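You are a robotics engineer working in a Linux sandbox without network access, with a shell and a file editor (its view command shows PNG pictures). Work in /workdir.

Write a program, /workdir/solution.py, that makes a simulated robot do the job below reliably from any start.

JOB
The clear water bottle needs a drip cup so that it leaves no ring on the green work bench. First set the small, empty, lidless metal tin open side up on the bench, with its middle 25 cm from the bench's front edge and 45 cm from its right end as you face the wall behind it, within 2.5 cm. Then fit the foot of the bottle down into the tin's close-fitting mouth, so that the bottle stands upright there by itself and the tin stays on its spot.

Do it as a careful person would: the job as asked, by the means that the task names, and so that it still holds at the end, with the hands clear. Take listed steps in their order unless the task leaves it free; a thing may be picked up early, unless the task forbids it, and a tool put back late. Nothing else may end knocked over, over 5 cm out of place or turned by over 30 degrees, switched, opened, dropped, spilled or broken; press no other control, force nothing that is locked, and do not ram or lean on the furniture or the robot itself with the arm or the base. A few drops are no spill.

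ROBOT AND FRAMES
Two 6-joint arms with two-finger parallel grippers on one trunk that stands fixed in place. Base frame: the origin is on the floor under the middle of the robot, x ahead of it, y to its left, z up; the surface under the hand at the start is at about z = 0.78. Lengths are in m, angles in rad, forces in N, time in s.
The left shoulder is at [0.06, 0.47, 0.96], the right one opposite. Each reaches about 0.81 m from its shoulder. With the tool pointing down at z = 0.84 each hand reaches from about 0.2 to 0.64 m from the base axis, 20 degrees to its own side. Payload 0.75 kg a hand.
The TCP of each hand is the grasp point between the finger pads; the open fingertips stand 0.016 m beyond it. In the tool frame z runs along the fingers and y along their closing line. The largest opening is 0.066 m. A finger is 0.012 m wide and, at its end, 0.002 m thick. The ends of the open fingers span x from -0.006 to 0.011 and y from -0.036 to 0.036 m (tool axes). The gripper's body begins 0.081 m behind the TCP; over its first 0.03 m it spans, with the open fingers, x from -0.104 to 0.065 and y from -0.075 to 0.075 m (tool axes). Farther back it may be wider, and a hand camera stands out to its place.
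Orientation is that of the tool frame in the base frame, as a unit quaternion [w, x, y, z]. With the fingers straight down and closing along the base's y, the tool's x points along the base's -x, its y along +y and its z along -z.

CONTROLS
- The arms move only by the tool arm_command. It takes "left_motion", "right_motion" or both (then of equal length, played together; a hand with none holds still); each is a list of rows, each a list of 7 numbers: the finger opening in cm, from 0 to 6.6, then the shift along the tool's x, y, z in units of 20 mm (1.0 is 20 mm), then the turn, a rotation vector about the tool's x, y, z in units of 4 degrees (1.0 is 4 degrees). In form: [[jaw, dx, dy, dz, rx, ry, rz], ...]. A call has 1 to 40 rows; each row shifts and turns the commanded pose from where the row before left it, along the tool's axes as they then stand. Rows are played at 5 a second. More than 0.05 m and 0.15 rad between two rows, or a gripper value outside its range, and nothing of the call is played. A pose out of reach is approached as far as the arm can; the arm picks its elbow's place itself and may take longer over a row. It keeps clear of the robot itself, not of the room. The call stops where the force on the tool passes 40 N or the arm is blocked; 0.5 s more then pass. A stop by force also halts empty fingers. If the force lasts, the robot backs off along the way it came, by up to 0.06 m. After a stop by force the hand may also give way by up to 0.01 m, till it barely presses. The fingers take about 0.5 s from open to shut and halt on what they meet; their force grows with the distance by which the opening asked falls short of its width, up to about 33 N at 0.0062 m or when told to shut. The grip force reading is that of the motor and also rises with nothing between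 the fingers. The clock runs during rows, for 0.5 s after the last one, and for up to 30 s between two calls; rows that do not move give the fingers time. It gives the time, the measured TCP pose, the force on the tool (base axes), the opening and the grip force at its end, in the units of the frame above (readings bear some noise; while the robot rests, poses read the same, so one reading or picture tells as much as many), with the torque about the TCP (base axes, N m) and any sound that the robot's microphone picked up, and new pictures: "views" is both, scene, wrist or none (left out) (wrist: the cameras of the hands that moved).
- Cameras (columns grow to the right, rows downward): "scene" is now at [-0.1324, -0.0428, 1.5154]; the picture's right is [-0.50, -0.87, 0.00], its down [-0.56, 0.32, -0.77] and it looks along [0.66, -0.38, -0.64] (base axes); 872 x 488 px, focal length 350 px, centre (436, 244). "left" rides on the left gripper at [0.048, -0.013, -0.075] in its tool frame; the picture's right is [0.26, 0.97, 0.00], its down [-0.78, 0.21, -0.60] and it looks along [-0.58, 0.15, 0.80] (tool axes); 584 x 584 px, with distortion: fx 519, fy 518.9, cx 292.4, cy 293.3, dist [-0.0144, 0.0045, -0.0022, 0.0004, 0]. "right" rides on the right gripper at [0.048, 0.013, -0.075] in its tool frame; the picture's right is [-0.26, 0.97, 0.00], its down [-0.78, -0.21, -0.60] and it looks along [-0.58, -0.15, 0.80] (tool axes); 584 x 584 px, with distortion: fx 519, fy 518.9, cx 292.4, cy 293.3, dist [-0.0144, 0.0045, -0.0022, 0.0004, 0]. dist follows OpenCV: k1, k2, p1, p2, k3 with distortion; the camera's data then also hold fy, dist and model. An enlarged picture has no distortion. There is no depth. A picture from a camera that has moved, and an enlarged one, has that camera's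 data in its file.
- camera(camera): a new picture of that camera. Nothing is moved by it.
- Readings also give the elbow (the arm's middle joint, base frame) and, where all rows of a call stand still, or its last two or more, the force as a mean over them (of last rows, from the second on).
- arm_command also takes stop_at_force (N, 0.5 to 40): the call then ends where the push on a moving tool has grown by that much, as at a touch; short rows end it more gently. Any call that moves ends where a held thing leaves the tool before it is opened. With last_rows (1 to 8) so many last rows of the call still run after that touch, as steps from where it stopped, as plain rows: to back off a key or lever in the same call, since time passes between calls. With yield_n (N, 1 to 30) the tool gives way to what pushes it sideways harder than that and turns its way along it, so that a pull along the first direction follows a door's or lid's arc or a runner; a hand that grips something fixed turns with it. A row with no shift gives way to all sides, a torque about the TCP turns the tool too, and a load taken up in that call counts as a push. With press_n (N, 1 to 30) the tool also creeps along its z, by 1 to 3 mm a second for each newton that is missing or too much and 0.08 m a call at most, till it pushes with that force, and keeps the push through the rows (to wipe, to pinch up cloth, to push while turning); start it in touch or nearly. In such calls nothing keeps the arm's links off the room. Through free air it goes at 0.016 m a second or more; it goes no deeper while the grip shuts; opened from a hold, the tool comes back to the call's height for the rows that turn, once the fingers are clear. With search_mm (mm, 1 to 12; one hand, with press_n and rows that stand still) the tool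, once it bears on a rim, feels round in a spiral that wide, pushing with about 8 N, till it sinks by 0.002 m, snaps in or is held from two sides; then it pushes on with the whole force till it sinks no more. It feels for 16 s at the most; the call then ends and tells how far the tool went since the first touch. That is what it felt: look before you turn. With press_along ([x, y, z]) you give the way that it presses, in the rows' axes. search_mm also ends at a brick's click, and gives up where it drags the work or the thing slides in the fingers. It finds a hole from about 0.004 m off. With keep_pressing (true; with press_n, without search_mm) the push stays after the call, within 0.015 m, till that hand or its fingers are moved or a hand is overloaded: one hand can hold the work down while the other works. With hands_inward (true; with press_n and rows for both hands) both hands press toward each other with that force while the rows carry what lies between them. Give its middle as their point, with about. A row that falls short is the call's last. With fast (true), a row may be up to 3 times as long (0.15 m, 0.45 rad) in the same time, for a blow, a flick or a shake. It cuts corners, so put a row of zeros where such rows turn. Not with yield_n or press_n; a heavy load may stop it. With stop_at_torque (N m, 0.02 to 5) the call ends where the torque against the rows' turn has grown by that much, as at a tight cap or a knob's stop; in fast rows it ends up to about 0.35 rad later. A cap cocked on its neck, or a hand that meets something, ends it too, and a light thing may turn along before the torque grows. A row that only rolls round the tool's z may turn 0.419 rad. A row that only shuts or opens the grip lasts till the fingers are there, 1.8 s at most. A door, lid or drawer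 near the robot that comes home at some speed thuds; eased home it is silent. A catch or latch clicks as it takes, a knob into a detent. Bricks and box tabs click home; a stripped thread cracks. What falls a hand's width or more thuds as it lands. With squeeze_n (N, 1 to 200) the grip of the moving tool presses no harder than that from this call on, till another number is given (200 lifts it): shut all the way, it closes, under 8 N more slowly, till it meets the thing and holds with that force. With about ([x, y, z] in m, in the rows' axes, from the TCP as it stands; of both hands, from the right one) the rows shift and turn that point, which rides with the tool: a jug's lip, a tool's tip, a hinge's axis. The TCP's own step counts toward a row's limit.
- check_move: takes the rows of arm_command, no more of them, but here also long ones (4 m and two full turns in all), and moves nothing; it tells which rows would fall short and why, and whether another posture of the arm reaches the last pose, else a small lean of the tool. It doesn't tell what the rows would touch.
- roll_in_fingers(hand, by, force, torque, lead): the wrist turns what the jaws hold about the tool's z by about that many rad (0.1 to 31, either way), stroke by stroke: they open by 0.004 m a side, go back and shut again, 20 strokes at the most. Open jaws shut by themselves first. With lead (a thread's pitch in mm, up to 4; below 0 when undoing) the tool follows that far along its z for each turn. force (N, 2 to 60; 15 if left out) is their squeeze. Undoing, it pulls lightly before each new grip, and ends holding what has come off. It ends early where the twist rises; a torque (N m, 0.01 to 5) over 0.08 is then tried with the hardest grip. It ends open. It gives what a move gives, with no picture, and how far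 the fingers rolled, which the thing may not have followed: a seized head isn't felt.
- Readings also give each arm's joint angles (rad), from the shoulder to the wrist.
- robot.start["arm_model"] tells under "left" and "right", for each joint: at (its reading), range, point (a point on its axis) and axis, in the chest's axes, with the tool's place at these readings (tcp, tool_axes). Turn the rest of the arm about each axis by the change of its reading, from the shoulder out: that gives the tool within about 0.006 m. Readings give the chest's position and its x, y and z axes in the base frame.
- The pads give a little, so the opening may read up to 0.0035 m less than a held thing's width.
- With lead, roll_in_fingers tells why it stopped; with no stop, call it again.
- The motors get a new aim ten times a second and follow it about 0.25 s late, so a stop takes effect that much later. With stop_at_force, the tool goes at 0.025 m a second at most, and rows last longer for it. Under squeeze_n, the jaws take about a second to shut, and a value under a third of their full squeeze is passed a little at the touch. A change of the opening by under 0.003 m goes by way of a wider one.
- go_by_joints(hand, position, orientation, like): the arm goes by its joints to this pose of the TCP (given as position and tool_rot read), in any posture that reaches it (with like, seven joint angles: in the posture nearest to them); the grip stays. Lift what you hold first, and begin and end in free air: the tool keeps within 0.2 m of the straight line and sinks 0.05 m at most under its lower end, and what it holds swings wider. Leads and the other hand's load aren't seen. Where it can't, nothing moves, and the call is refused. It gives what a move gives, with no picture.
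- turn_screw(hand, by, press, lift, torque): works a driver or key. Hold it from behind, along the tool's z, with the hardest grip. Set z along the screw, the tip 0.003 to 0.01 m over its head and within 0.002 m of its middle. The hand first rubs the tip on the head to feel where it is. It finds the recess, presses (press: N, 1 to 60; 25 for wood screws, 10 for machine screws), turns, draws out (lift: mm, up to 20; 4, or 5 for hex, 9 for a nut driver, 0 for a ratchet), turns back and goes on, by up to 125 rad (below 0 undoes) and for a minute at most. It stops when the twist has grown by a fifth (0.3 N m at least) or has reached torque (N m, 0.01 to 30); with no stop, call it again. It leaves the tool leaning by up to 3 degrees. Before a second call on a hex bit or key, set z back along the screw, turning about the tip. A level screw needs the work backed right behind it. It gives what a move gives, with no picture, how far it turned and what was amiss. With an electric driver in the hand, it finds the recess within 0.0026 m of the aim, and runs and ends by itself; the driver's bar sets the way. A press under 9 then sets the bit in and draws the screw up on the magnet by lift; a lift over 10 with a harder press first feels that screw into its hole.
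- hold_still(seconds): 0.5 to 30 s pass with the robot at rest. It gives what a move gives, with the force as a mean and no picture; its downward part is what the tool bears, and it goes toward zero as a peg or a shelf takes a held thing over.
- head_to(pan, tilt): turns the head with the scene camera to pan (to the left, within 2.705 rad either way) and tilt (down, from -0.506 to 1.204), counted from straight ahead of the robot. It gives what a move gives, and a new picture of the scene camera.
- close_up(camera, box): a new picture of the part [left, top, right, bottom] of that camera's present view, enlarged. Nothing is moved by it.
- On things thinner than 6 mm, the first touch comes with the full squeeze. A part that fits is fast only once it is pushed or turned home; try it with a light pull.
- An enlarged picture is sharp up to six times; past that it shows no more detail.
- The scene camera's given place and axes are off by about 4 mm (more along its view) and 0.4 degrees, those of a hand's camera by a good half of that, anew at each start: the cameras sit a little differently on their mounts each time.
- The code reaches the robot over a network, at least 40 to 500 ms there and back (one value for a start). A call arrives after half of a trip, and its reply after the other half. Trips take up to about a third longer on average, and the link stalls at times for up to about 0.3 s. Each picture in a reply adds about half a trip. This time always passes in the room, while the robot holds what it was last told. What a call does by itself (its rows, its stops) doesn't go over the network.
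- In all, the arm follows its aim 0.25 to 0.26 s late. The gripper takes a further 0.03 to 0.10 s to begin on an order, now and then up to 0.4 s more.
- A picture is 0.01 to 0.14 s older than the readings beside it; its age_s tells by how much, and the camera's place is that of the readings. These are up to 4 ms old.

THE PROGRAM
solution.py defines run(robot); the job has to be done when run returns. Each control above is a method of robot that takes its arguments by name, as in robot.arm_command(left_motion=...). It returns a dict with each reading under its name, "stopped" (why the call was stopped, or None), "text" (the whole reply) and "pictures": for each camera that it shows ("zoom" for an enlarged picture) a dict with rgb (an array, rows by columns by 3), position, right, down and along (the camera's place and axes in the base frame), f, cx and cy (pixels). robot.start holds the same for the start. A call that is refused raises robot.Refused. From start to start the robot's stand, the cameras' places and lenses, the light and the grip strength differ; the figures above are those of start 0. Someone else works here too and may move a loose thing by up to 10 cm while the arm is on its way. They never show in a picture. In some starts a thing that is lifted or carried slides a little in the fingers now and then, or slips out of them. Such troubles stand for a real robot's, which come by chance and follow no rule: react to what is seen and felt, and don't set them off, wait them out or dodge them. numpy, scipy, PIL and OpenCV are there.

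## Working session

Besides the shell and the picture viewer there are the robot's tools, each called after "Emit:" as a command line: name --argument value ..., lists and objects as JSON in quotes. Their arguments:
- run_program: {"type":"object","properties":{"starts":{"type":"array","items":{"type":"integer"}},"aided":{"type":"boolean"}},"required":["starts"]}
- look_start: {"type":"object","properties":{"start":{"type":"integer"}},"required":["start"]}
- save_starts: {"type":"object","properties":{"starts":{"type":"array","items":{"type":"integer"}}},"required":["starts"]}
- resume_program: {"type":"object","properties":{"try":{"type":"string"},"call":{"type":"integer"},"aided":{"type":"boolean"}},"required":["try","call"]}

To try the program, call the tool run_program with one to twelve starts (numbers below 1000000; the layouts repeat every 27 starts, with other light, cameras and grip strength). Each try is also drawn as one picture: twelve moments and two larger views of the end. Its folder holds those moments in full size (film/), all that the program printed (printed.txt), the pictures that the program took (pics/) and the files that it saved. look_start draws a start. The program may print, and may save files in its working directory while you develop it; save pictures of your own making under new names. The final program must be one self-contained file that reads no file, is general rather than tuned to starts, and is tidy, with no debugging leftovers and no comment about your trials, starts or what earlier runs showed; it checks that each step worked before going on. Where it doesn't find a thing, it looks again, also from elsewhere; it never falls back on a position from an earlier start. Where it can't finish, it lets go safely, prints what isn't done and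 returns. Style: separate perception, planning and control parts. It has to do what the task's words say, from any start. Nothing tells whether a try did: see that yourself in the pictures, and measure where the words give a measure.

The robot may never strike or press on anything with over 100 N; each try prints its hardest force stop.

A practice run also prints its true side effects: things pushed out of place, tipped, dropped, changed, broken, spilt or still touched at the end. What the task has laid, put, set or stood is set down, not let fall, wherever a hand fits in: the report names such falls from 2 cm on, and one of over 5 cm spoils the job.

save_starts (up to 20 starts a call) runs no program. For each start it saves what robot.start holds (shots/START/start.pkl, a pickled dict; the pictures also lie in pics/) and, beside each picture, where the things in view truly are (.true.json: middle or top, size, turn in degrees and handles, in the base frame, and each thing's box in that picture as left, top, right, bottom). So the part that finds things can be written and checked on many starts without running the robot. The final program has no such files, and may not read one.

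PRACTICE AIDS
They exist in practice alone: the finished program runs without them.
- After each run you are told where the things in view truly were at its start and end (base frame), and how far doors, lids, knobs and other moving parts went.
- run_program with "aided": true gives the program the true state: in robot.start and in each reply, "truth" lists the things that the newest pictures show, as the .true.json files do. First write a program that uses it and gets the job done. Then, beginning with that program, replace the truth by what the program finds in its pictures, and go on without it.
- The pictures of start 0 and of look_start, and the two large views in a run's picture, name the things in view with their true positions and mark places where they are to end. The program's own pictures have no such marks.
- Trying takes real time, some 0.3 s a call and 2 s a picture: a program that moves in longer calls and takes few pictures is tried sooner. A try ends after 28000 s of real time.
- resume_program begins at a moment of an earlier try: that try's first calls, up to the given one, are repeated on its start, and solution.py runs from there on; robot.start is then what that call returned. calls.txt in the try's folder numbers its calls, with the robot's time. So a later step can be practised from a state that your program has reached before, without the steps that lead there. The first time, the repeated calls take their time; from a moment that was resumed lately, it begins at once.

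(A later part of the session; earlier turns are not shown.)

View /workdir/my/m.png

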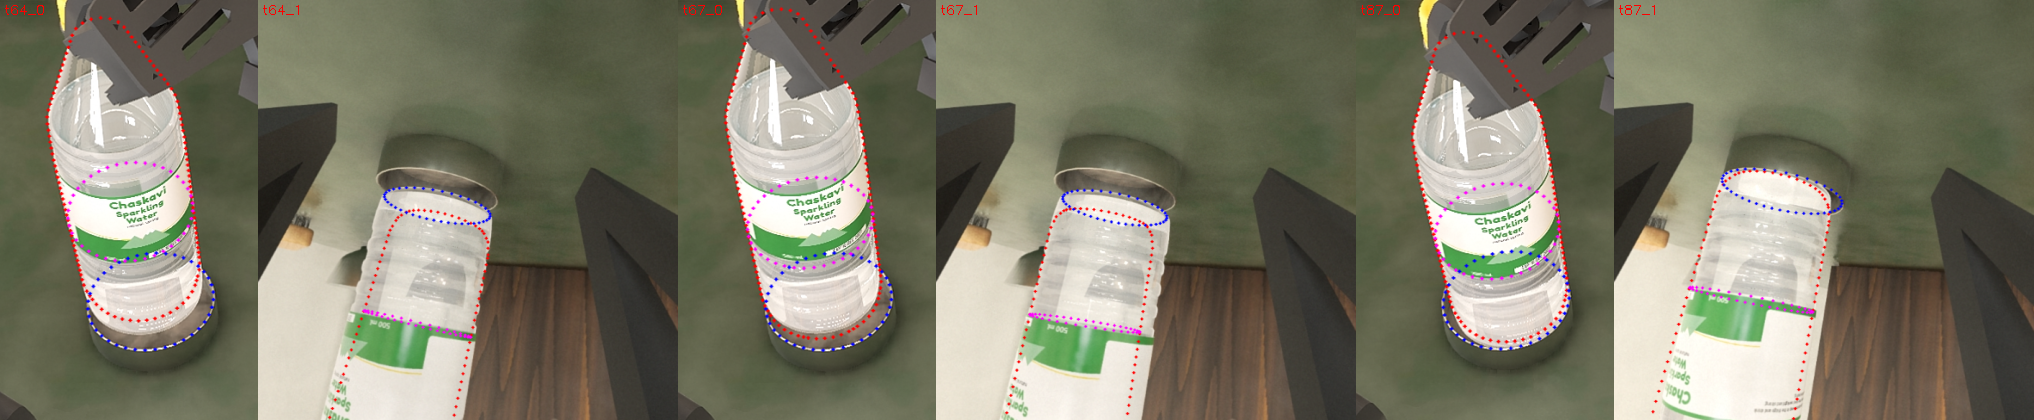

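```bash
cd /workdir && wc -l src/*.py dev/*.py && cat src/a_head.py src/g_look.py
```

```text
   126 src/a_head.py
    72 src/b_bench.py
   117 src/c_tin.py
   179 src/d_bottle.py
    26 src/d_fingers.py
   156 src/e_plan.py
   175 src/f_ctl.py
    92 src/g_look.py
   232 src/h_job.py
    42 dev/base.py
    40 dev/base_body.py
    20 dev/cal.py
     6 dev/calls.py
     4 dev/ed.py
    27 dev/fine.py
    20 dev/ld.py
    19 dev/leads.py
    17 dev/leadstat.py
    41 dev/lib.py
    34 dev/meas.py
     8 dev/mont.py
    43 dev/rec.py
    60 dev/rec2.py
    28 dev/state.py
    18 dev/state006.py
    18 dev/state006b.py
    19 dev/state024.py
    19 dev/state029.py
    18 dev/state032.py
    14 dev/state2.py
    17 dev/two.py
    29 dev/x1.py
    55 dev/x2.py
    76 dev/x3.py
    33 dev/x4.py
    13 dev/x5.py
    24 dev/x6.py
    28 dev/x7.py
    23 dev/x8.py
    21 dev/x9.py
    32 dev/y1.py
    25 dev/y2.py
  2066 total
"""Set the empty tin on its spot on the bench, then stand the water bottle in it.

Parts: geometry, perception (pictures to poses), planning (poses to hand poses),
control (hand poses to robot calls) and the job, which ties them together.
"""
from collections import namedtuple
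from contextlib import suppress
from dataclasses import astuple, dataclass, replace

import cv2
import numpy as np
from scipy.ndimage import gaussian_filter1d, map_coordinates
from scipy.optimize import least_squares
from scipy.spatial.transform import Rotation

# The job's measures (m).
BENCH_Z = 0.78
SPOT_FROM_FRONT = 0.25
SPOT_FROM_RIGHT = 0.45
SPOT_TOLERANCE = 0.025

# The shapes of the two things (m).
TIN_RADIUS = 0.0343
RIM_OUTSIDE = 0.0352
TIN_HEIGHT = 0.018
RIM_Z = BENCH_Z + TIN_HEIGHT
BOTTLE_RADIUS = 0.032
BOTTLE_HEIGHT = 0.216
CAP_RADIUS = 0.016
CAP_HEIGHT = 0.018
CAP_MIDDLE = BOTTLE_HEIGHT - CAP_HEIGHT / 2
LABEL_BOTTOM = 0.0615

UP = np.array([0.0, 0.0, 1.0])


# ---------------------------------------------------------------- geometry

def norm(vector):
    return float(np.linalg.norm(vector))


def unit(vector):
    return np.asarray(vector, float) / norm(vector)


def level(vector):
    """The horizontal part of a vector."""
    return np.array([vector[0], vector[1], 0.0])


def at_height(point, z):
    return np.array([point[0], point[1], z])


def angle_between(a, b):
    return float(np.arctan2(norm(np.cross(a, b)), np.dot(a, b)))


def turn_onto(a, b):
    """The smallest rotation that takes direction a to direction b."""
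    return Rotation.align_vectors([b], [a])[0].as_matrix()


def cross_axes(axis):
    """Two unit vectors square to the axis and to each other."""
    first = unit(np.cross(np.eye(3)[np.argmin(np.abs(axis))], axis))
    return np.array([first, np.cross(axis, first)])


def circle(centre, axis, radius, count=72):
    angles = np.linspace(0, 2 * np.pi, count, endpoint=False)
    return centre + radius * np.c_[np.cos(angles), np.sin(angles)] @ cross_axes(axis)


class View:
    """A picture, freed of distortion, with its pinhole camera."""

    def __init__(self, picture):
        self.origin = np.array(picture["position"], float)
        u, _, vt = np.linalg.svd(np.array([picture[k] for k in ("right", "down", "along")], float))
        self.axes = u @ vt
        self.focal = float(picture["f"])
        self.centre = np.array([picture["cx"], picture["cy"]], float) - 0.5
        rgb = np.ascontiguousarray(picture["rgb"], np.uint8)
        if picture.get("dist") is not None:
            matrix = np.diag([self.focal, self.focal, 1.0])
            matrix[:2, 2] = self.centre
            rgb = cv2.undistort(rgb, matrix, np.array(picture["dist"], float))
        self.rgb = rgb.astype(np.float32)
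        self.size = np.array(rgb.shape[1::-1])

    def correct(self, turn, point, to):
        """Turn the camera about a point, then shift it so that this point comes to lie at `to`."""
        self.origin, self.axes = to + turn @ (self.origin - point), self.axes @ turn.T
        return self

    def project(self, points):
        local = (np.asarray(points) - self.origin) @ self.axes.T
        return self.centre + self.focal * local[..., :2] / np.maximum(local[..., 2:], 1e-3)

    def rays(self, pixels):
        flat = (np.asarray(pixels, float) - self.centre) / self.focal
        return flat @ self.axes[:2] + self.axes[2]

    def on_plane(self, pixels, z):
        rays = self.rays(pixels)
        return self.origin + rays * (z - self.origin[2]) / rays[..., 2:]

    def pixels_per_metre(self, point):
        return self.focal / max((point - self.origin) @ self.axes[2], 0.03)

    def shows(self, pixels, margin=3):
        return np.all((pixels >= margin) & (pixels <= self.size - 1 - margin), axis=-1)

    def from_above(self, image, corner, cell, shape):
        """The image laid on a level grid (rows along x, columns along y), and where it is seen."""
        rows, columns = np.indices(shape)
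        points = corner + cell * np.dstack([rows, columns, np.zeros(shape)])
        pixels = self.project(points).clip(-1e4, 1e4).astype(np.float32)
        return cv2.remap(image, pixels, None, cv2.INTER_LINEAR), self.shows(pixels)


def sample(image, pixels):
    return map_coordinates(image, [pixels[..., 1], pixels[..., 0]], order=1, mode="nearest")



# ---------------------------------------------------------------- looking

GAZES = np.array([[0.5, -0.1, BENCH_Z], [0.45, -0.35, BENCH_Z], [0.5, 0.15, BENCH_Z]])
# How far (rad) the head's and a hand's camera may be turned from their readings.
HEAD_DOUBT, HAND_DOUBT = 0.01, 0.1


class Lookout:
    """Finds the bench, the tin and the bottle, trying further viewpoints where one shows nothing."""

    def __init__(self, head, arms):
        self.head, self.arms = head, arms
        self.bench = next(filter(None, (find_bench(head.face(gaze)) for gaze in GAZES)), None)
        if self.bench is None:
            raise Setback("the bench's edges were not found")
        self.spot = at_height(self.bench.place(SPOT_FROM_FRONT, SPOT_FROM_RIGHT), RIM_Z)

    def views(self):
        area = [self.bench.place(back, left) for back in (0.0, 0.6) for left in (0.0, 0.9)]
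        yield self.head.zoom(area, 0.0), HEAD_DOUBT
        for gaze in GAZES[::-1]:
            self.head.face(gaze)
            yield self.head.zoom(gaze + 0.1 * UP, 0.25), HEAD_DOUBT
        for arm in self.arms:
            arm.move(overview_pose(arm.linkage, self.spot))
            view = arm.look()
            arm.park()
            yield view, HAND_DOUBT

    def tin_near(self, point):
        view = self.head.zoom(point, 0.08)
        rims = find_rims(view, point, 0.04, HEAD_DOUBT, 0.4)
        return view.on_plane(view.project(rims[0].centre), RIM_Z) if rims else None

    def tin(self):
        """The middle of the tin's mouth."""
        for view, doubt in self.views():
            for rim in find_rims(view, self.spot, 0.4, doubt, 0.3):
                rough = view.on_plane(view.project(rim.centre), RIM_Z)
                fine = self.tin_near(rough)
                if fine is not None or rim.seen > 0.8:
                    return rough if fine is None else fine
        raise Setback("no open tin was found")

    def bottle(self):
        for view, doubt in self.views():
            bottle = find_standing_bottle(view, self.bench, doubt)
            if bottle:
                return bottle
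        raise Setback("no standing bottle was found")

    def off_spot(self, tin):
        return norm(level(tin - self.spot))


class Watch:
    """Measures the bottle against the tin's rim, from the head and from a hand beside the tin."""

    def __init__(self, head, arm, tin):
        self.head, self.arm, self.tin = head, arm, tin
        self.post = watching_pose(arm.linkage, tin)
        arm.move(self.post.shifted(0.04 * UP))
        arm.settle(self.post, 0.004, 2)
        rims = find_rims(arm.look(), tin, 0.06, HAND_DOUBT, 0.4)
        if not rims:
            raise Setback("the watching hand does not see the tin")
        self.correction = (turn_onto(rims[0].axis, UP), rims[0].centre, tin)

    def in_hand_frame(self, point):
        """A point near the tin, as the watching hand's readings have it."""
        return point + self.correction[1] - self.correction[2]

    def measure(self, guess, reach):
        """Find the tin anew, and the bottle within reach of a guess."""
        above = self.head.zoom([self.tin, self.tin + 0.13 * UP], 0.065)
        beside = self.arm.look().correct(*self.correction)
        mouths = [follow_rim(view, self.tin, 0.03) for view in (above, beside)]
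        if any(mouth is None for mouth in mouths):
            raise Setback("the tin is no longer seen under the bottle")
        self.tin = mouths[0]
        beside.correct(np.eye(3), mouths[1], self.tin)
        parts = [body_in(above, lowest=0.014), body_in(beside, lowest=0.014, highest=0.045)]
        bottle = guess
        for sideways, upward in ((reach, 0.025), (0.003, 0.005)):
            offset = label_offset(beside, bottle, upward)
            if offset is not None:
                bottle = fit_bottle(parts, replace(bottle, foot=bottle.point(offset)), sideways, 0.0001, 0.05)
            if offset is None or bottle.seen < 0.4:
                raise Setback("the bottle is not seen over the tin")
        return bottle
```

```bash
cd /workdir && cat src/e_plan.py src/f_ctl.py
```

```text
# ---------------------------------------------------------------- planning

BODY_GRIP = LABEL_BOTTOM + 0.012


@dataclass
class Pose:
    """A hand pose, its angles counted from the upright plane through the shoulder and the hand.

    lean: of the fingers, from straight down away from the shoulder. roll: about the fingers.
    swing: of the fingers out of that plane; while it is zero the forearm need not roll.
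    """
    position: np.ndarray
    lean: float
    roll: float = 0.0
    swing: float = 0.0

    def shifted(self, by):
        return replace(self, position=self.position + by)

    def toward(self, other, share):
        return Pose(*(a + share * (b - a) for a, b in zip(astuple(self), astuple(other))))


class Linkage:
    """One arm's geometry. Its joints here are waist, shoulder, elbow and the hand's pitch, swing and roll."""

    def __init__(self, start, side):
        model = start["arm_model"][side]
        points = np.array(model["point"])
        self.shoulder = np.array(start["chest position"]) + points[1] @ np.array(start["chest axes"])
        self.upper, self.fore = norm(points[3] - points[1]), norm(points[5] - points[3])
        self.hand = norm(points[5] - model["tcp"])

    def outward(self, point):
        return unit(level(point - self.shoulder))

    def plane(self, point):
        out = self.outward(point)
        return Rotation.from_euler("Z", np.arctan2(out[1], out[0]))

    def axes(self, pose):
        """The tool's x, y and z as the columns of a matrix."""
        turn = Rotation.from_euler("YXZ", [np.pi - pose.lean, pose.swing, pose.roll])
        return (self.plane(pose.position) * turn).as_matrix()

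    def pose_at(self, position, axes):
        slope, swing, roll = (self.plane(position).inv() * Rotation.from_matrix(axes)).as_euler("YXZ")
        return Pose(position, np.pi - slope % (2 * np.pi), roll, swing)

    def wrist(self, pose):
        return pose.position - self.hand * self.axes(pose)[:, 2]

    def reaches(self, pose, spare=0.025):
        return norm(self.wrist(pose) - self.shoulder) < self.upper + self.fore - spare

    def joints(self, pose):
        wrist = self.wrist(pose) - self.shoulder
        waist = np.arctan2(wrist[1], wrist[0])
        elbow = np.arccos(np.clip((wrist @ wrist - self.upper ** 2 - self.fore ** 2)
                                  / (2 * self.upper * self.fore), -1, 0.995))
        upper = (np.arctan2(norm(wrist[:2]), wrist[2])
                 - np.arctan2(self.fore * np.sin(elbow), self.upper + self.fore * np.cos(elbow)))
        hand = Rotation.from_euler("ZY", [waist, upper + elbow]).inv() * Rotation.from_matrix(self.axes(pose))
        return np.r_[waist, upper, elbow, hand.as_euler("YXZ")]

    def pose_of(self, joints):
        upper = Rotation.from_euler("ZY", joints[:2])
        fore = upper * Rotation.from_euler("Y", joints[2])
        hand = fore * Rotation.from_euler("YXZ", joints[3:])
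        position = self.shoulder + upper.apply(self.upper * UP) + fore.apply(self.fore * UP) + hand.apply(self.hand * UP)
        return self.pose_at(position, hand.as_matrix())

    def torques(self, pose, force):
        """The joint torques with which the hand pushes with this force."""
        joints = self.joints(pose)
        moved = [self.pose_of(joints + step).position for step in 1e-4 * np.eye(6)]
        return (moved - self.pose_of(joints).position) @ force / 1e-4

    def lean_for(self, points, least, most, margin):
        """The least lean with which the hand reaches a margin beyond all the points, or None."""
        points = [point + margin * self.outward(point) for point in points]
        return next((lean for lean in np.arange(least, most, 0.02)
                     if all(self.reaches(Pose(point, lean)) for point in points)), None)

    def drawn_back(self, pose, distance):
        return pose.shifted(-distance * self.axes(pose)[:, 2])

    def rest_pose(self):
        """High and to the side, where the arm hides nothing from the head."""
        return Pose(self.shoulder + [0.27, 0.0, 0.26], 0.5)


def with_level_jaws(linkage, pose, error):
    """The pose, rolled so that the jaws truly close along a level line. `error` turns read axes into true ones."""
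    rolls = np.linspace(-0.25, 0.25, 101)
    return min((replace(pose, roll=roll) for roll in rolls), key=lambda p: abs((error @ linkage.axes(p))[2, 1]))


def rim_grasp(linkage, mouth, lean, error):
    """The pose that pinches the tin's wall on the side away from the head, the fingertips just off its floor."""
    pose = with_level_jaws(linkage, Pose(mouth, lean), error)
    for _ in range(3):
        axes = error @ linkage.axes(pose)
        wall = mouth + TIN_RADIUS * np.sign(axes[0, 1]) * axes[:, 1]
        pad, corner = axes @ [0.002, 0.0, 0.010], axes @ [0.006, 0.0, 0.016]
        pose.position = at_height(wall - pad, mouth[2] - TIN_HEIGHT + 0.005 - corner[2])
    return pose


def cap_grasp(linkage, cap, lean, error):
    return with_level_jaws(linkage, Pose(cap - 0.002 * UP, lean), error)


def body_grasp(label):
    """The pose, nearly level so that the gripper's body clears the bottle, that takes it round the label."""
    return Pose(label + (BODY_GRIP - LABEL_BOTTOM) * UP, 1.35)


def watching_pose(linkage, mouth):
    """A low pose from which the hand's camera sees the tin and the bottle's label from the side."""
    return Pose(mouth - 0.11 * linkage.outward(mouth) + 0.05 * UP, 0.7)


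def overview_pose(linkage, point):
    return Pose(at_height(linkage.shoulder + 0.33 * linkage.outward(point), BENCH_Z + 0.32), 0.25)


@dataclass
class Hold:
    """A hand's pose and the bottle's at one moment, and how far above the foot the hand grips."""
    linkage: Linkage
    pose: Pose
    bottle: Bottle
    height: float

    def axis_at(self, pose):
        return self.linkage.axes(pose) @ self.linkage.axes(self.pose).T @ self.bottle.axis

    def bottle_at(self, pose):
        """Where the bottle is when the hand has this pose."""
        grip, axis = self.bottle.point(self.height) + pose.position - self.pose.position, self.axis_at(pose)
        return Bottle(grip - self.height * axis, axis)

    def pose_for(self, foot, axis=UP):
        """The hand pose that gives the bottle this foot and axis."""
        pose = self.pose.shifted(foot + self.height * axis - self.bottle.point(self.height))
        return self.linkage.pose_at(pose.position, turn_onto(self.axis_at(pose), axis) @ self.linkage.axes(pose))


def rocking_axes(tilt, count=36):
    """Axes that spiral out from upright to this tilt, go round and spiral back."""
    shares = np.linspace(0, 1, count)
    tilts = tilt * np.minimum(5 * shares, 3 * (1 - shares)).clip(max=1)
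    return [unit([t * np.cos(a), t * np.sin(a), 1]) for t, a in zip(tilts, 3.5 * np.pi * shares)]

# ---------------------------------------------------------------- control

OPEN, HALF_OPEN, SHUT = 6.6, 4.0, 0.0
# About how far (rad) each joint's command has to lead before the joint overcomes its friction.
STICTION = np.array([0.003, 0.011, 0.008, 0.003, 0.002, 0.003])
# The joints' stiffness (N m per rad of lead).
STIFFNESS = np.array([200, 215, 230, 95, 95, 95])


class Setback(Exception):
    """A step did not come out as planned."""


def eased(count):
    return (1 - np.cos(np.linspace(0, np.pi, count + 1)[1:])) / 2


class Arm:
    """Moves one arm, keeping track of the pose it was told and of the pose it has."""

    def __init__(self, robot, side):
        self.robot, self.side = robot, side
        self.linkage = Linkage(robot.start, side)
        self.jaw = OPEN
        self.leads = np.array([-STICTION, STICTION])
        self.read(robot.start)
        self.told = (self.position, self.axes)

    def read(self, reply):
        self.position = np.array(reply[f"{self.side}_position"])
        self.axes = Rotation.from_quat(np.roll(reply[f"{self.side}_tool_rot"], -1)).as_matrix()
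        self.opening = reply[f"{self.side}_opening"]

    @property
    def pose(self):
        return self.linkage.pose_at(self.position, self.axes)

    @property
    def aim(self):
        return self.linkage.pose_at(*self.told)

    def rows(self, poses):
        rows, (position, axes) = [], self.told
        for pose in poses:
            next_axes = self.linkage.axes(pose)
            shift = axes.T @ (pose.position - position) / 0.02
            turn = Rotation.from_matrix(axes.T @ next_axes).as_rotvec(degrees=True) / 4
            rows.append([float(value) for value in (self.jaw, *shift, *turn)])
            position, axes = pose.position, next_axes
        return rows

    def play(self, poses, **options):
        play_together({self: poses}, **options)

    def move(self, pose, speed=0.15):
        """Go straight to a pose, easing in and out."""
        start = self.aim
        turn = Rotation.from_matrix(self.told[1].T @ self.linkage.axes(pose)).magnitude()
        count = int(np.clip(np.ceil(max(norm(pose.position - start.position) / (0.2 * speed), turn / 0.07)), 2, 38))
        self.play([start.toward(pose, share) for share in eased(count)] + [pose])
        lead = self.linkage.joints(self.aim) - self.linkage.joints(self.pose)
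        self.leads += lead - np.clip(lead, *self.leads)

    def nudge(self, pose, speed=0.04):
        """A short move that leads each joint by its load and friction, and learns these from the outcome."""
        wanted, before = self.linkage.joints(pose), self.linkage.joints(self.pose)
        way, joint = (wanted > before).astype(int), np.arange(6)
        moving = np.abs(wanted - before) > 0.3 * STICTION.clip(max=0.005)
        aim = self.linkage.pose_of(np.where(moving, wanted + self.leads[way, joint], self.linkage.joints(self.aim)))
        start = self.aim
        count = int(np.clip(np.ceil(max(norm(aim.position - start.position) / (0.2 * speed),
                                        np.abs(wanted - before)[3:].max() / 0.04)), 2, 38))
        self.play([start.toward(aim, share) for share in np.linspace(0, 1, count + 1)[1:]] + [aim])
        self.leads[way, joint] += np.where(moving, wanted - self.linkage.joints(self.pose), 0)
        width = np.clip(self.leads[1] - self.leads[0], 0.5 * STICTION, 4 * STICTION)
        self.leads[1 - way, joint] = self.leads[way, joint] + np.where(way, -width, width)

    def glide(self, poses):
        """Follow closely spaced poses in one go, leading each joint by its load and friction."""
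        before, aim, aims = self.linkage.joints(self.pose), self.linkage.joints(self.aim), []
        for pose in poses:
            wanted = self.linkage.joints(pose)
            moving = np.abs(wanted - before) > 0.1 * STICTION.clip(max=0.005)
            aim = np.where(moving, wanted + np.where(wanted > before, *self.leads[::-1]), aim)
            before = np.where(moving, wanted, before)
            aims.append(self.linkage.pose_of(aim))
        self.play(aims)

    def pushing(self, pose, force):
        """The aim with which the hand, held up at this pose, pushes with this force."""
        return self.linkage.pose_of(self.linkage.joints(pose) + self.linkage.torques(pose, force) / STIFFNESS)

    def settle(self, pose, tolerance=0.0015, tries=4):
        for _ in range(tries):
            self.nudge(pose)
            if norm(self.position - pose.position) < tolerance:
                break

    def carry(self, pose, speed=0.05):
        """Go straight to a pose without sagging or rising on the way."""
        start = self.pose
        count = int(np.clip(np.ceil(norm(pose.position - start.position) / (0.2 * speed)), 3, 38))
        self.glide([start.toward(pose, share) for share in eased(count)])
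        self.settle(pose, 0.003)

    def grip(self, jaw):
        self.jaw = jaw
        self.play([self.aim] * 3)

    def holds(self, widths):
        return self.jaw == SHUT and widths[0] < self.opening < widths[1]

    def park(self):
        """Open, draw back from whatever is near and go to rest."""
        rest = self.linkage.rest_pose()
        if self.jaw != OPEN:
            self.grip(OPEN)
        if self.position[2] < BENCH_Z + BOTTLE_HEIGHT + 0.01:
            self.move(self.linkage.drawn_back(self.pose, 0.08).shifted(0.03 * UP))
        if norm(self.position - rest.position) > 0.03:
            self.move(rest)

    def look(self):
        return View(self.robot.camera(camera=self.side)["pictures"][self.side])


def play_together(paths, **options):
    """Run one row for each pose of each arm's path. A call that is stopped or falls short is a setback."""
    robot = next(iter(paths)).robot
    reply = robot.arm_command(**{f"{arm.side}_motion": arm.rows(poses) for arm, poses in paths.items()}, **options)
    trouble = reply["stopped"] or ("out of reach" in reply["text"] and "out of reach")
    for arm, poses in paths.items():
        arm.read(reply)
        arm.told = (arm.position, arm.axes) if trouble else (poses[-1].position, arm.linkage.axes(poses[-1]))
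    if trouble:
        raise Setback(f"an arm stopped: {trouble}")


def press_together(holds, foot, axes, forces):
    """Give the bottle these axes about its foot while each hand pushes along it with these forces."""
    paths = {}
    for arm, hold in holds.items():
        sunk = at_height(foot, hold.bottle_at(arm.pose).foot[2])
        paths[arm] = [arm.pushing(hold.pose_for(sunk, axis), -force * axis) for axis, force in zip(axes, forces)]
    play_together(paths)


def ease_off(arms):
    """Bring each arm's aim to where the hand is, so that it pushes no more."""
    play_together({arm: [arm.aim.toward(arm.pose, share) for share in eased(8)] for arm in arms})


class Head:
    """Points the scene camera and takes enlarged pictures with it."""

    def __init__(self, robot):
        self.robot = robot
        self.view = View(robot.start["pictures"]["scene"])

    def face(self, point):
        way = point - self.view.origin
        tilt = min(np.arctan2(-way[2], norm(way[:2])), 1.2)
        reply = self.robot.head_to(pan=float(np.arctan2(way[1], way[0])), tilt=float(tilt))
        self.view = View(reply["pictures"]["scene"])
        return self.view

    def zoom(self, points, margin):
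        """An enlarged view that holds the points with a margin (m) around them."""
        points = np.atleast_2d(points)
        pixels, spare = self.view.project(points), margin * self.view.pixels_per_metre(points.mean(axis=0))
        low = np.clip(pixels.min(axis=0) - spare, 0, self.view.size - 40)
        high = np.clip(pixels.max(axis=0) + spare, low + 40, self.view.size)
        return View(self.robot.close_up(camera="scene", box=[int(v) for v in (*low, *high)])["pictures"]["zoom"])
```

```bash
cd /workdir && cat src/h_job.py; cat dev/rec2.py; cat dev/tr; cat dev/ed.py
```

```text
# ---------------------------------------------------------------- the job

ROUNDS = 12
# Openings (m) between which the shut fingers hold the tin's wall, the cap and the bottle's body.
ON_WALL, ON_CAP, ON_BODY = (0.0012, 0.01), (0.018, 0.036), (0.05, 0.065)
# How far from the spot the tin may be before and after the bottle goes in; both well within the tolerance.
PLACED_WITHIN, KEPT_WITHIN = 0.4 * SPOT_TOLERANCE, 0.7 * SPOT_TOLERANCE
ROOM_FOR_HAND = 0.11
TIN_LIFT, BOTTLE_LIFT = 0.012, TIN_HEIGHT + 0.012
SEATED_DEPTH = 0.009
UPRIGHT = np.radians(3)
PRESS_FORCE = 20.0


class Job:
    """The left hand places the tin. The right brings the bottle by its cap; both press it in."""

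    def __init__(self, robot):
        self.left, self.right, self.head = Arm(robot, "left"), Arm(robot, "right"), Head(robot)
        self.lookout = None
        self.seated = False

    def park(self):
        self.left.park()
        self.right.park()

    def step(self):
        """Look at how things stand and do the next part of the job. True when nothing is left to do."""
        self.park()
        self.lookout = self.lookout or Lookout(self.head, (self.left, self.right))
        tin, bottle = self.lookout.tin(), self.lookout.bottle()
        off_spot = self.lookout.off_spot(tin)
        if norm(level(bottle.foot - tin)) < TIN_RADIUS:
            if self.seated and off_spot < KEPT_WITHIN + 0.003:
                print("Done: the bottle stands in the tin, {:.1f} cm from the front edge and {:.1f} cm from the right end."
                      .format(*100 * self.lookout.bench.measures(tin)))
                return True
            self.stand_bottle_in_tin(tin, bottle, inside=True)
        elif off_spot < PLACED_WITHIN:
            self.stand_bottle_in_tin(tin, bottle)
        elif min(norm(level(bottle.foot - point)) for point in np.linspace(tin, self.lookout.spot)) < ROOM_FOR_HAND:
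            self.set_bottle_aside(tin, bottle)
        else:
            self.place_tin(tin)
        return False

    # The tin.

    def place_tin(self, tin):
        arm, way = self.left, level(self.lookout.spot - tin)
        lean = arm.linkage.lean_for([tin, tin + way], 0.45, 1.0, margin=0.03)
        if lean is None:
            raise Setback("the tin is out of reach")
        for distance in (0.13, 0.06):
            arm.move(arm.linkage.drawn_back(Pose(tin, lean), distance))
        rims = find_rims(arm.look(), tin, 0.05, HAND_DOUBT, 0.6)
        if not rims or norm(level(rims[0].centre - tin)) > 0.04:
            raise Setback("the tin is not where it was")
        error = turn_onto(rims[0].axis, UP)
        mouth = arm.position + error @ (rims[0].centre - arm.position)
        grasp, goal = (rim_grasp(arm.linkage, point, lean, error) for point in (mouth, mouth + way))
        arm.settle(grasp.shifted(0.025 * UP), 0.003)
        rims = find_rims(arm.look().correct(error, arm.position, arm.position), mouth, 0.02, 0.02, 0.3)
        if not rims or norm(level(rims[0].centre - mouth)) > 0.01:
            raise Setback("the tin is not under the fingers")
        arm.jaw = HALF_OPEN
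        try:
            arm.settle(grasp, 0.002, 3)
            arm.grip(SHUT)
            for pose in (grasp, goal):
                if not arm.holds(ON_WALL):
                    raise Setback("the fingers do not hold the tin")
                arm.carry(pose.shifted(TIN_LIFT * UP))
        finally:
            if arm.holds(ON_WALL):
                arm.settle(replace(arm.pose, position=at_height(arm.position, goal.position[2])), 0.002, 2)
            arm.grip(HALF_OPEN)
            arm.nudge(arm.pose.shifted(0.035 * UP))

    # The bottle.

    def take_bottle(self, bottle, goal):
        """Pinch the cap, checking on the way in that it stays where it was seen."""
        arm = self.right
        caps = [at_height(point, bottle.cap[2] + BOTTLE_LIFT + 0.01) for point in (bottle.cap, goal)]
        lean = arm.linkage.lean_for(caps, 0.85, 1.5, margin=0.01)
        if lean is None:
            raise Setback("the bottle is out of reach")
        arm.move(arm.linkage.drawn_back(Pose(bottle.cap, lean), 0.08))
        cap = bottle.cap
        for slack, distance in ((0.045, 0.04), (0.012, 0.0), (0.008, None)):
            seen = find_cap(arm.look(), bottle)
            if seen is None or norm(seen.cap - cap) > slack:
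                raise Setback("the bottle is not where it was")
            if distance is not None:
                error = turn_onto(seen.axis, UP)
                cap = arm.position + error @ (seen.cap - arm.position)
                arm.settle(arm.linkage.drawn_back(cap_grasp(arm.linkage, cap, lean, error), distance), 0.002)
        arm.grip(SHUT)
        if not arm.holds(ON_CAP):
            raise Setback("the fingers do not hold the cap")
        return Hold(arm.linkage, arm.pose, bottle, CAP_MIDDLE)

    def carry_bottle(self, hold, goal):
        """Lift the bottle just over the tin's height and bring it above the goal."""
        for point in (hold.bottle_at(self.right.pose).foot, goal):
            self.right.carry(hold.pose_for(at_height(point, BENCH_Z + BOTTLE_LIFT)))
            if not self.right.holds(ON_CAP):
                raise Setback("the bottle left the fingers")

    def put_bottle_down(self, hold, place):
        self.carry_bottle(hold, place)
        self.right.settle(hold.pose_for(at_height(place, BENCH_Z - 0.001)), 0.002, 3)

    def set_bottle_aside(self, tin, bottle):
        spot = self.lookout.spot
        places = [spot + distance * np.array([-np.sin(angle), -np.cos(angle), 0.0])
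                  for distance in (0.15, 0.22) for angle in (0.0, 0.5, -0.5, 0.9)]
        places = [place for place in places if norm(level(place - tin)) > ROOM_FOR_HAND + 0.02]
        places = bare_places(self.head.face(GAZES[0]), places, BOTTLE_RADIUS + 0.01)
        if not places:
            raise Setback("there is no bare place for the bottle")
        self.put_bottle_down(self.take_bottle(bottle, places[0]), places[0])

    def stand_bottle_in_tin(self, tin, bottle, inside=False):
        self.seated = False
        watch = Watch(self.head, self.left, tin)
        hold = self.take_bottle(bottle, tin)
        if not inside:
            try:
                self.carry_bottle(hold, tin)
                hold = self.enter_mouth(hold, watch)
            except Setback:
                if self.right.holds(ON_CAP):
                    self.put_bottle_down(hold, bottle.foot)
                raise
        self.seat(hold, watch)

    def remeasure(self, hold, watch, reach=0.006):
        pose = self.right.pose
        return replace(hold, pose=pose, bottle=watch.measure(hold.bottle_at(pose), reach))

    def enter_mouth(self, hold, watch):
        """Lower the foot, steered by sight, until its rounded edge rests in the tin's mouth."""
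        arm = self.right
        hold = self.remeasure(hold, watch, 0.02)
        for _ in range(12):
            if self.lookout.off_spot(watch.tin) > KEPT_WITHIN:
                raise Setback("the tin has left its spot")
            gap = hold.bottle.foot - watch.tin
            centred = norm(level(gap)) < 0.002 and hold.bottle.tilt < UPRIGHT
            if centred and gap[2] < -0.0015:
                return hold
            if centred and gap[2] < 0.006:
                arm.nudge(hold.pose_for(watch.tin - 0.003 * UP))
                press_together({arm: hold}, watch.tin, [UP] * 5, np.linspace(-3, 5, 5))
            else:
                arm.nudge(hold.pose_for(watch.tin + np.clip(norm(level(gap)), 0.003, 0.01) * UP))
            hold = self.remeasure(hold, watch)
        raise Setback("the foot did not find the tin's mouth")

    def seat(self, hold, watch):
        """Press the bottle home with both hands until it is seen deep in the tin, upright and on the spot."""
        for _ in range(4):
            try:
                body = self.take_body(hold.bottle, watch)
                self.press_home({self.right: hold, self.left: body}, watch.tin)
            except Setback as setback:
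                print(f"While pressing, {setback}.")
            self.left.grip(OPEN)
            self.left.nudge(self.left.linkage.drawn_back(self.left.pose, 0.06))
            self.left.move(watch.post.shifted(0.02 * UP))
            self.left.settle(watch.post, 0.004, 2)
            hold = self.remeasure(hold, watch, 0.012)
            depth = watch.tin[2] - hold.bottle.foot[2]
            print(f"The foot is {1000 * depth:.0f} mm deep and the bottle leans {np.degrees(hold.bottle.tilt):.1f} degrees.")
            self.seated = depth > SEATED_DEPTH and hold.bottle.tilt < UPRIGHT
            if self.seated and self.lookout.off_spot(watch.tin) < KEPT_WITHIN:
                return
        raise Setback("the bottle did not go home in the tin")

    def take_body(self, bottle, watch):
        """Close the left hand round the label. The open fingers clear it by a millimetre, so they go by sight."""
        arm = self.left
        label = watch.in_hand_frame(bottle.point(LABEL_BOTTOM))
        arm.move(arm.linkage.drawn_back(body_grasp(label), 0.09).shifted(0.01 * UP))
        mount = None
        for distance in (0.07, 0.035):
            arm.settle(arm.linkage.drawn_back(body_grasp(label), distance), 0.003, 2)
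            view = arm.look()
            if mount is None:
                mount = mount_error(view, arm.position, arm.axes)
            view.origin += arm.axes @ mount
            label = find_label(view, label)
            if label is None:
                raise Setback("the label was not seen")
        for distance in (0.022, -0.002):
            arm.settle(arm.linkage.drawn_back(body_grasp(label), distance), 0.001 if distance > 0 else 0.004, 3)
        arm.grip(SHUT)
        if not arm.holds(ON_BODY):
            raise Setback("the fingers did not hold the bottle's body")
        return Hold(arm.linkage, arm.pose, bottle, BODY_GRIP)

    def press_home(self, holds, tin):
        """Push down and rock the bottle round until it sinks no further."""
        foot = tin
        if self.lookout.off_spot(tin) > PLACED_WITHIN:
            for foot in np.linspace(tin, self.lookout.spot, 4)[1:]:
                press_together(holds, foot, [UP] * 2, [2.0] * 2)
        top = self.right.position[2]
        press_together(holds, foot, [UP] * 8, np.linspace(3, PRESS_FORCE, 8))
        for tilt in np.radians([4, 4, 5, 6]):
            before, axes = self.right.position[2], rocking_axes(tilt)
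            press_together(holds, foot, axes, [PRESS_FORCE] * len(axes))
            if top - before > 0.007 and before - self.right.position[2] < 0.003:
                break
        ease_off(holds)


def run(robot):
    job = Job(robot)
    for _ in range(ROUNDS):
        try:
            if job.step():
                return
        except (Setback, robot.Refused) as setback:
            print(f"Looking again: {setback}.")
    with suppress(Setback, robot.Refused):
        job.park()
    print("Not done: the bottle does not stand in the tin on its spot.")


# ---- development recorder
import pickle, traceback, builtins
np.set_printoptions(precision=4, suppress=True, linewidth=200)
class Rec:
    def __init__(s, robot):
        s.r = robot; s.start = robot.start; s.Refused = robot.Refused; s.log = [('start', '', {}, robot.start)]; s.last = robot.start
    def __getattr__(s, name):
        f = getattr(s.r, name)
        def call(**kw):
            r = f(**kw)
            w = '/'.join(x.name for x in traceback.extract_stack()[:-1] if x.name not in ('play', 'play_together', 'wrap', '<genexpr>')).split('step/')[-1]
            s.log.append((name, w, kw, r)); s.last = r
            if name == 'arm_command':
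                for side in ('left', 'right'):
                    if side + '_motion' in kw:
                        note('MOVE', r['time'], side[0], w, r[side + '_position'], 'open', r[side + '_opening'], r[side + '_grasp_force'], 'F', np.round(r[side + '_contact_force']), r['stopped'] and 'STOP ' + r['stopped'] or '', *['SOUND ' + l for l in r['text'].split('\n') if 'sound' in l or 'heard' in l or 'reach' in l])
            elif r.get('truth'): note('TRUE', w, truth())
            return r
        return call
    def dump(s):
        out = []
        for n, w, kw, r in s.log:
            r = dict(r)
            r['pictures'] = {k: {**p, 'rgb': cv2.imencode('.png', p['rgb'])[1]} for k, p in (r.get('pictures') or {}).items()}
            out.append((n, w, kw, r))
        pickle.dump(out, open('log.pkl', 'wb'))
TRACE = []
def note(*a): TRACE.append(f"#{len(REC.log)-1} " + ' '.join(str(x) for x in a))
def T(n):
    for t in REC.last.get('truth') or []:
        if t['name'].startswith(n): return t
def truth():
    t, b, l = T('used-up'), T('water bottle'), T('lid'); o = ''
    if t: o += f"tin {t['centre']} {t['tilt']} "
    if b: o += f"bottle {b['centre']} {b['tilt']} "
    if t and b and l:
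        ax = unit(np.array(l['centre']) - b['centre']); o += f"gap {np.round(1e3*(b['centre'] - .1065*ax - t['centre'] - .009*UP))} {np.degrees(ax[:2]).round(1)}"
    return o
def print(*a): note('PRINT', *a); builtins.print(*a)
def spy(owner, name, show):
    f = getattr(owner, name) if owner else globals()[name]
    def wrap(*a, **k):
        r = f(*a, **k); note('SEE', name, show(a, r)); return r
    setattr(owner, name, wrap) if owner else globals().__setitem__(name, wrap)
spy(None, 'find_rims', lambda a, r: [(x.centre, np.degrees(x.axis[:2]).round(1), round(float(x.seen), 2)) for x in r[:1]])
spy(None, 'find_cap', lambda a, r: r and (r.cap, np.degrees(r.axis[:2]).round(1), round(float(r.seen), 2)))
spy(None, 'find_standing_bottle', lambda a, r: r and (r.foot, np.degrees(r.axis[:2]).round(1), round(float(r.seen), 2)))
spy(None, 'find_label', lambda a, r: (r, 'near', a[1]))
spy(None, 'mount_error', lambda a, r: 1e3 * r)
spy(None, 'find_bench', lambda a, r: r and r.place(.25, .45))
spy(Watch, 'measure', lambda a, r: ('gap', np.round(1e3 * (r.foot - a[0].tin), 1), np.degrees(r.axis[:2]).round(1), round(float(r.seen), 2), 'guess', np.round(1e3 * (a[1].foot - a[0].tin), 1), truth()))
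_run = run
def run(robot):
    global REC
    REC = Rec(robot); TRACE.clear()
    try: _run(REC)
    finally:
        REC.dump(); open('trace.txt', 'w').write('\n'.join(TRACE) + '\n')
#!/bin/bash
sed -E "s/np.float64//g; s/array//g; s/([0-9]\.[0-9]{4})[0-9]+/\1/g; s/stand_bottle_in_tin\///; s/ +/ /g; s/\[ /[/g; s/[(),']//g; s/\. / /g; s/\.\]/]/g" /workdir/runs/$1*/trace.txt
def sub(f,a,b):
    f='/workdir/src/'+f;s=open(f).read();assert s.count(a)==1,(s.count(a),a);open(f,'w').write(s.replace(a,b))
def between(f,a,b,new):
    f='/workdir/src/'+f;s=open(f).read();i=s.index(a);j=s.index(b,i) if b else len(s);open(f,'w').write(s[:i]+new+s[j:])
```

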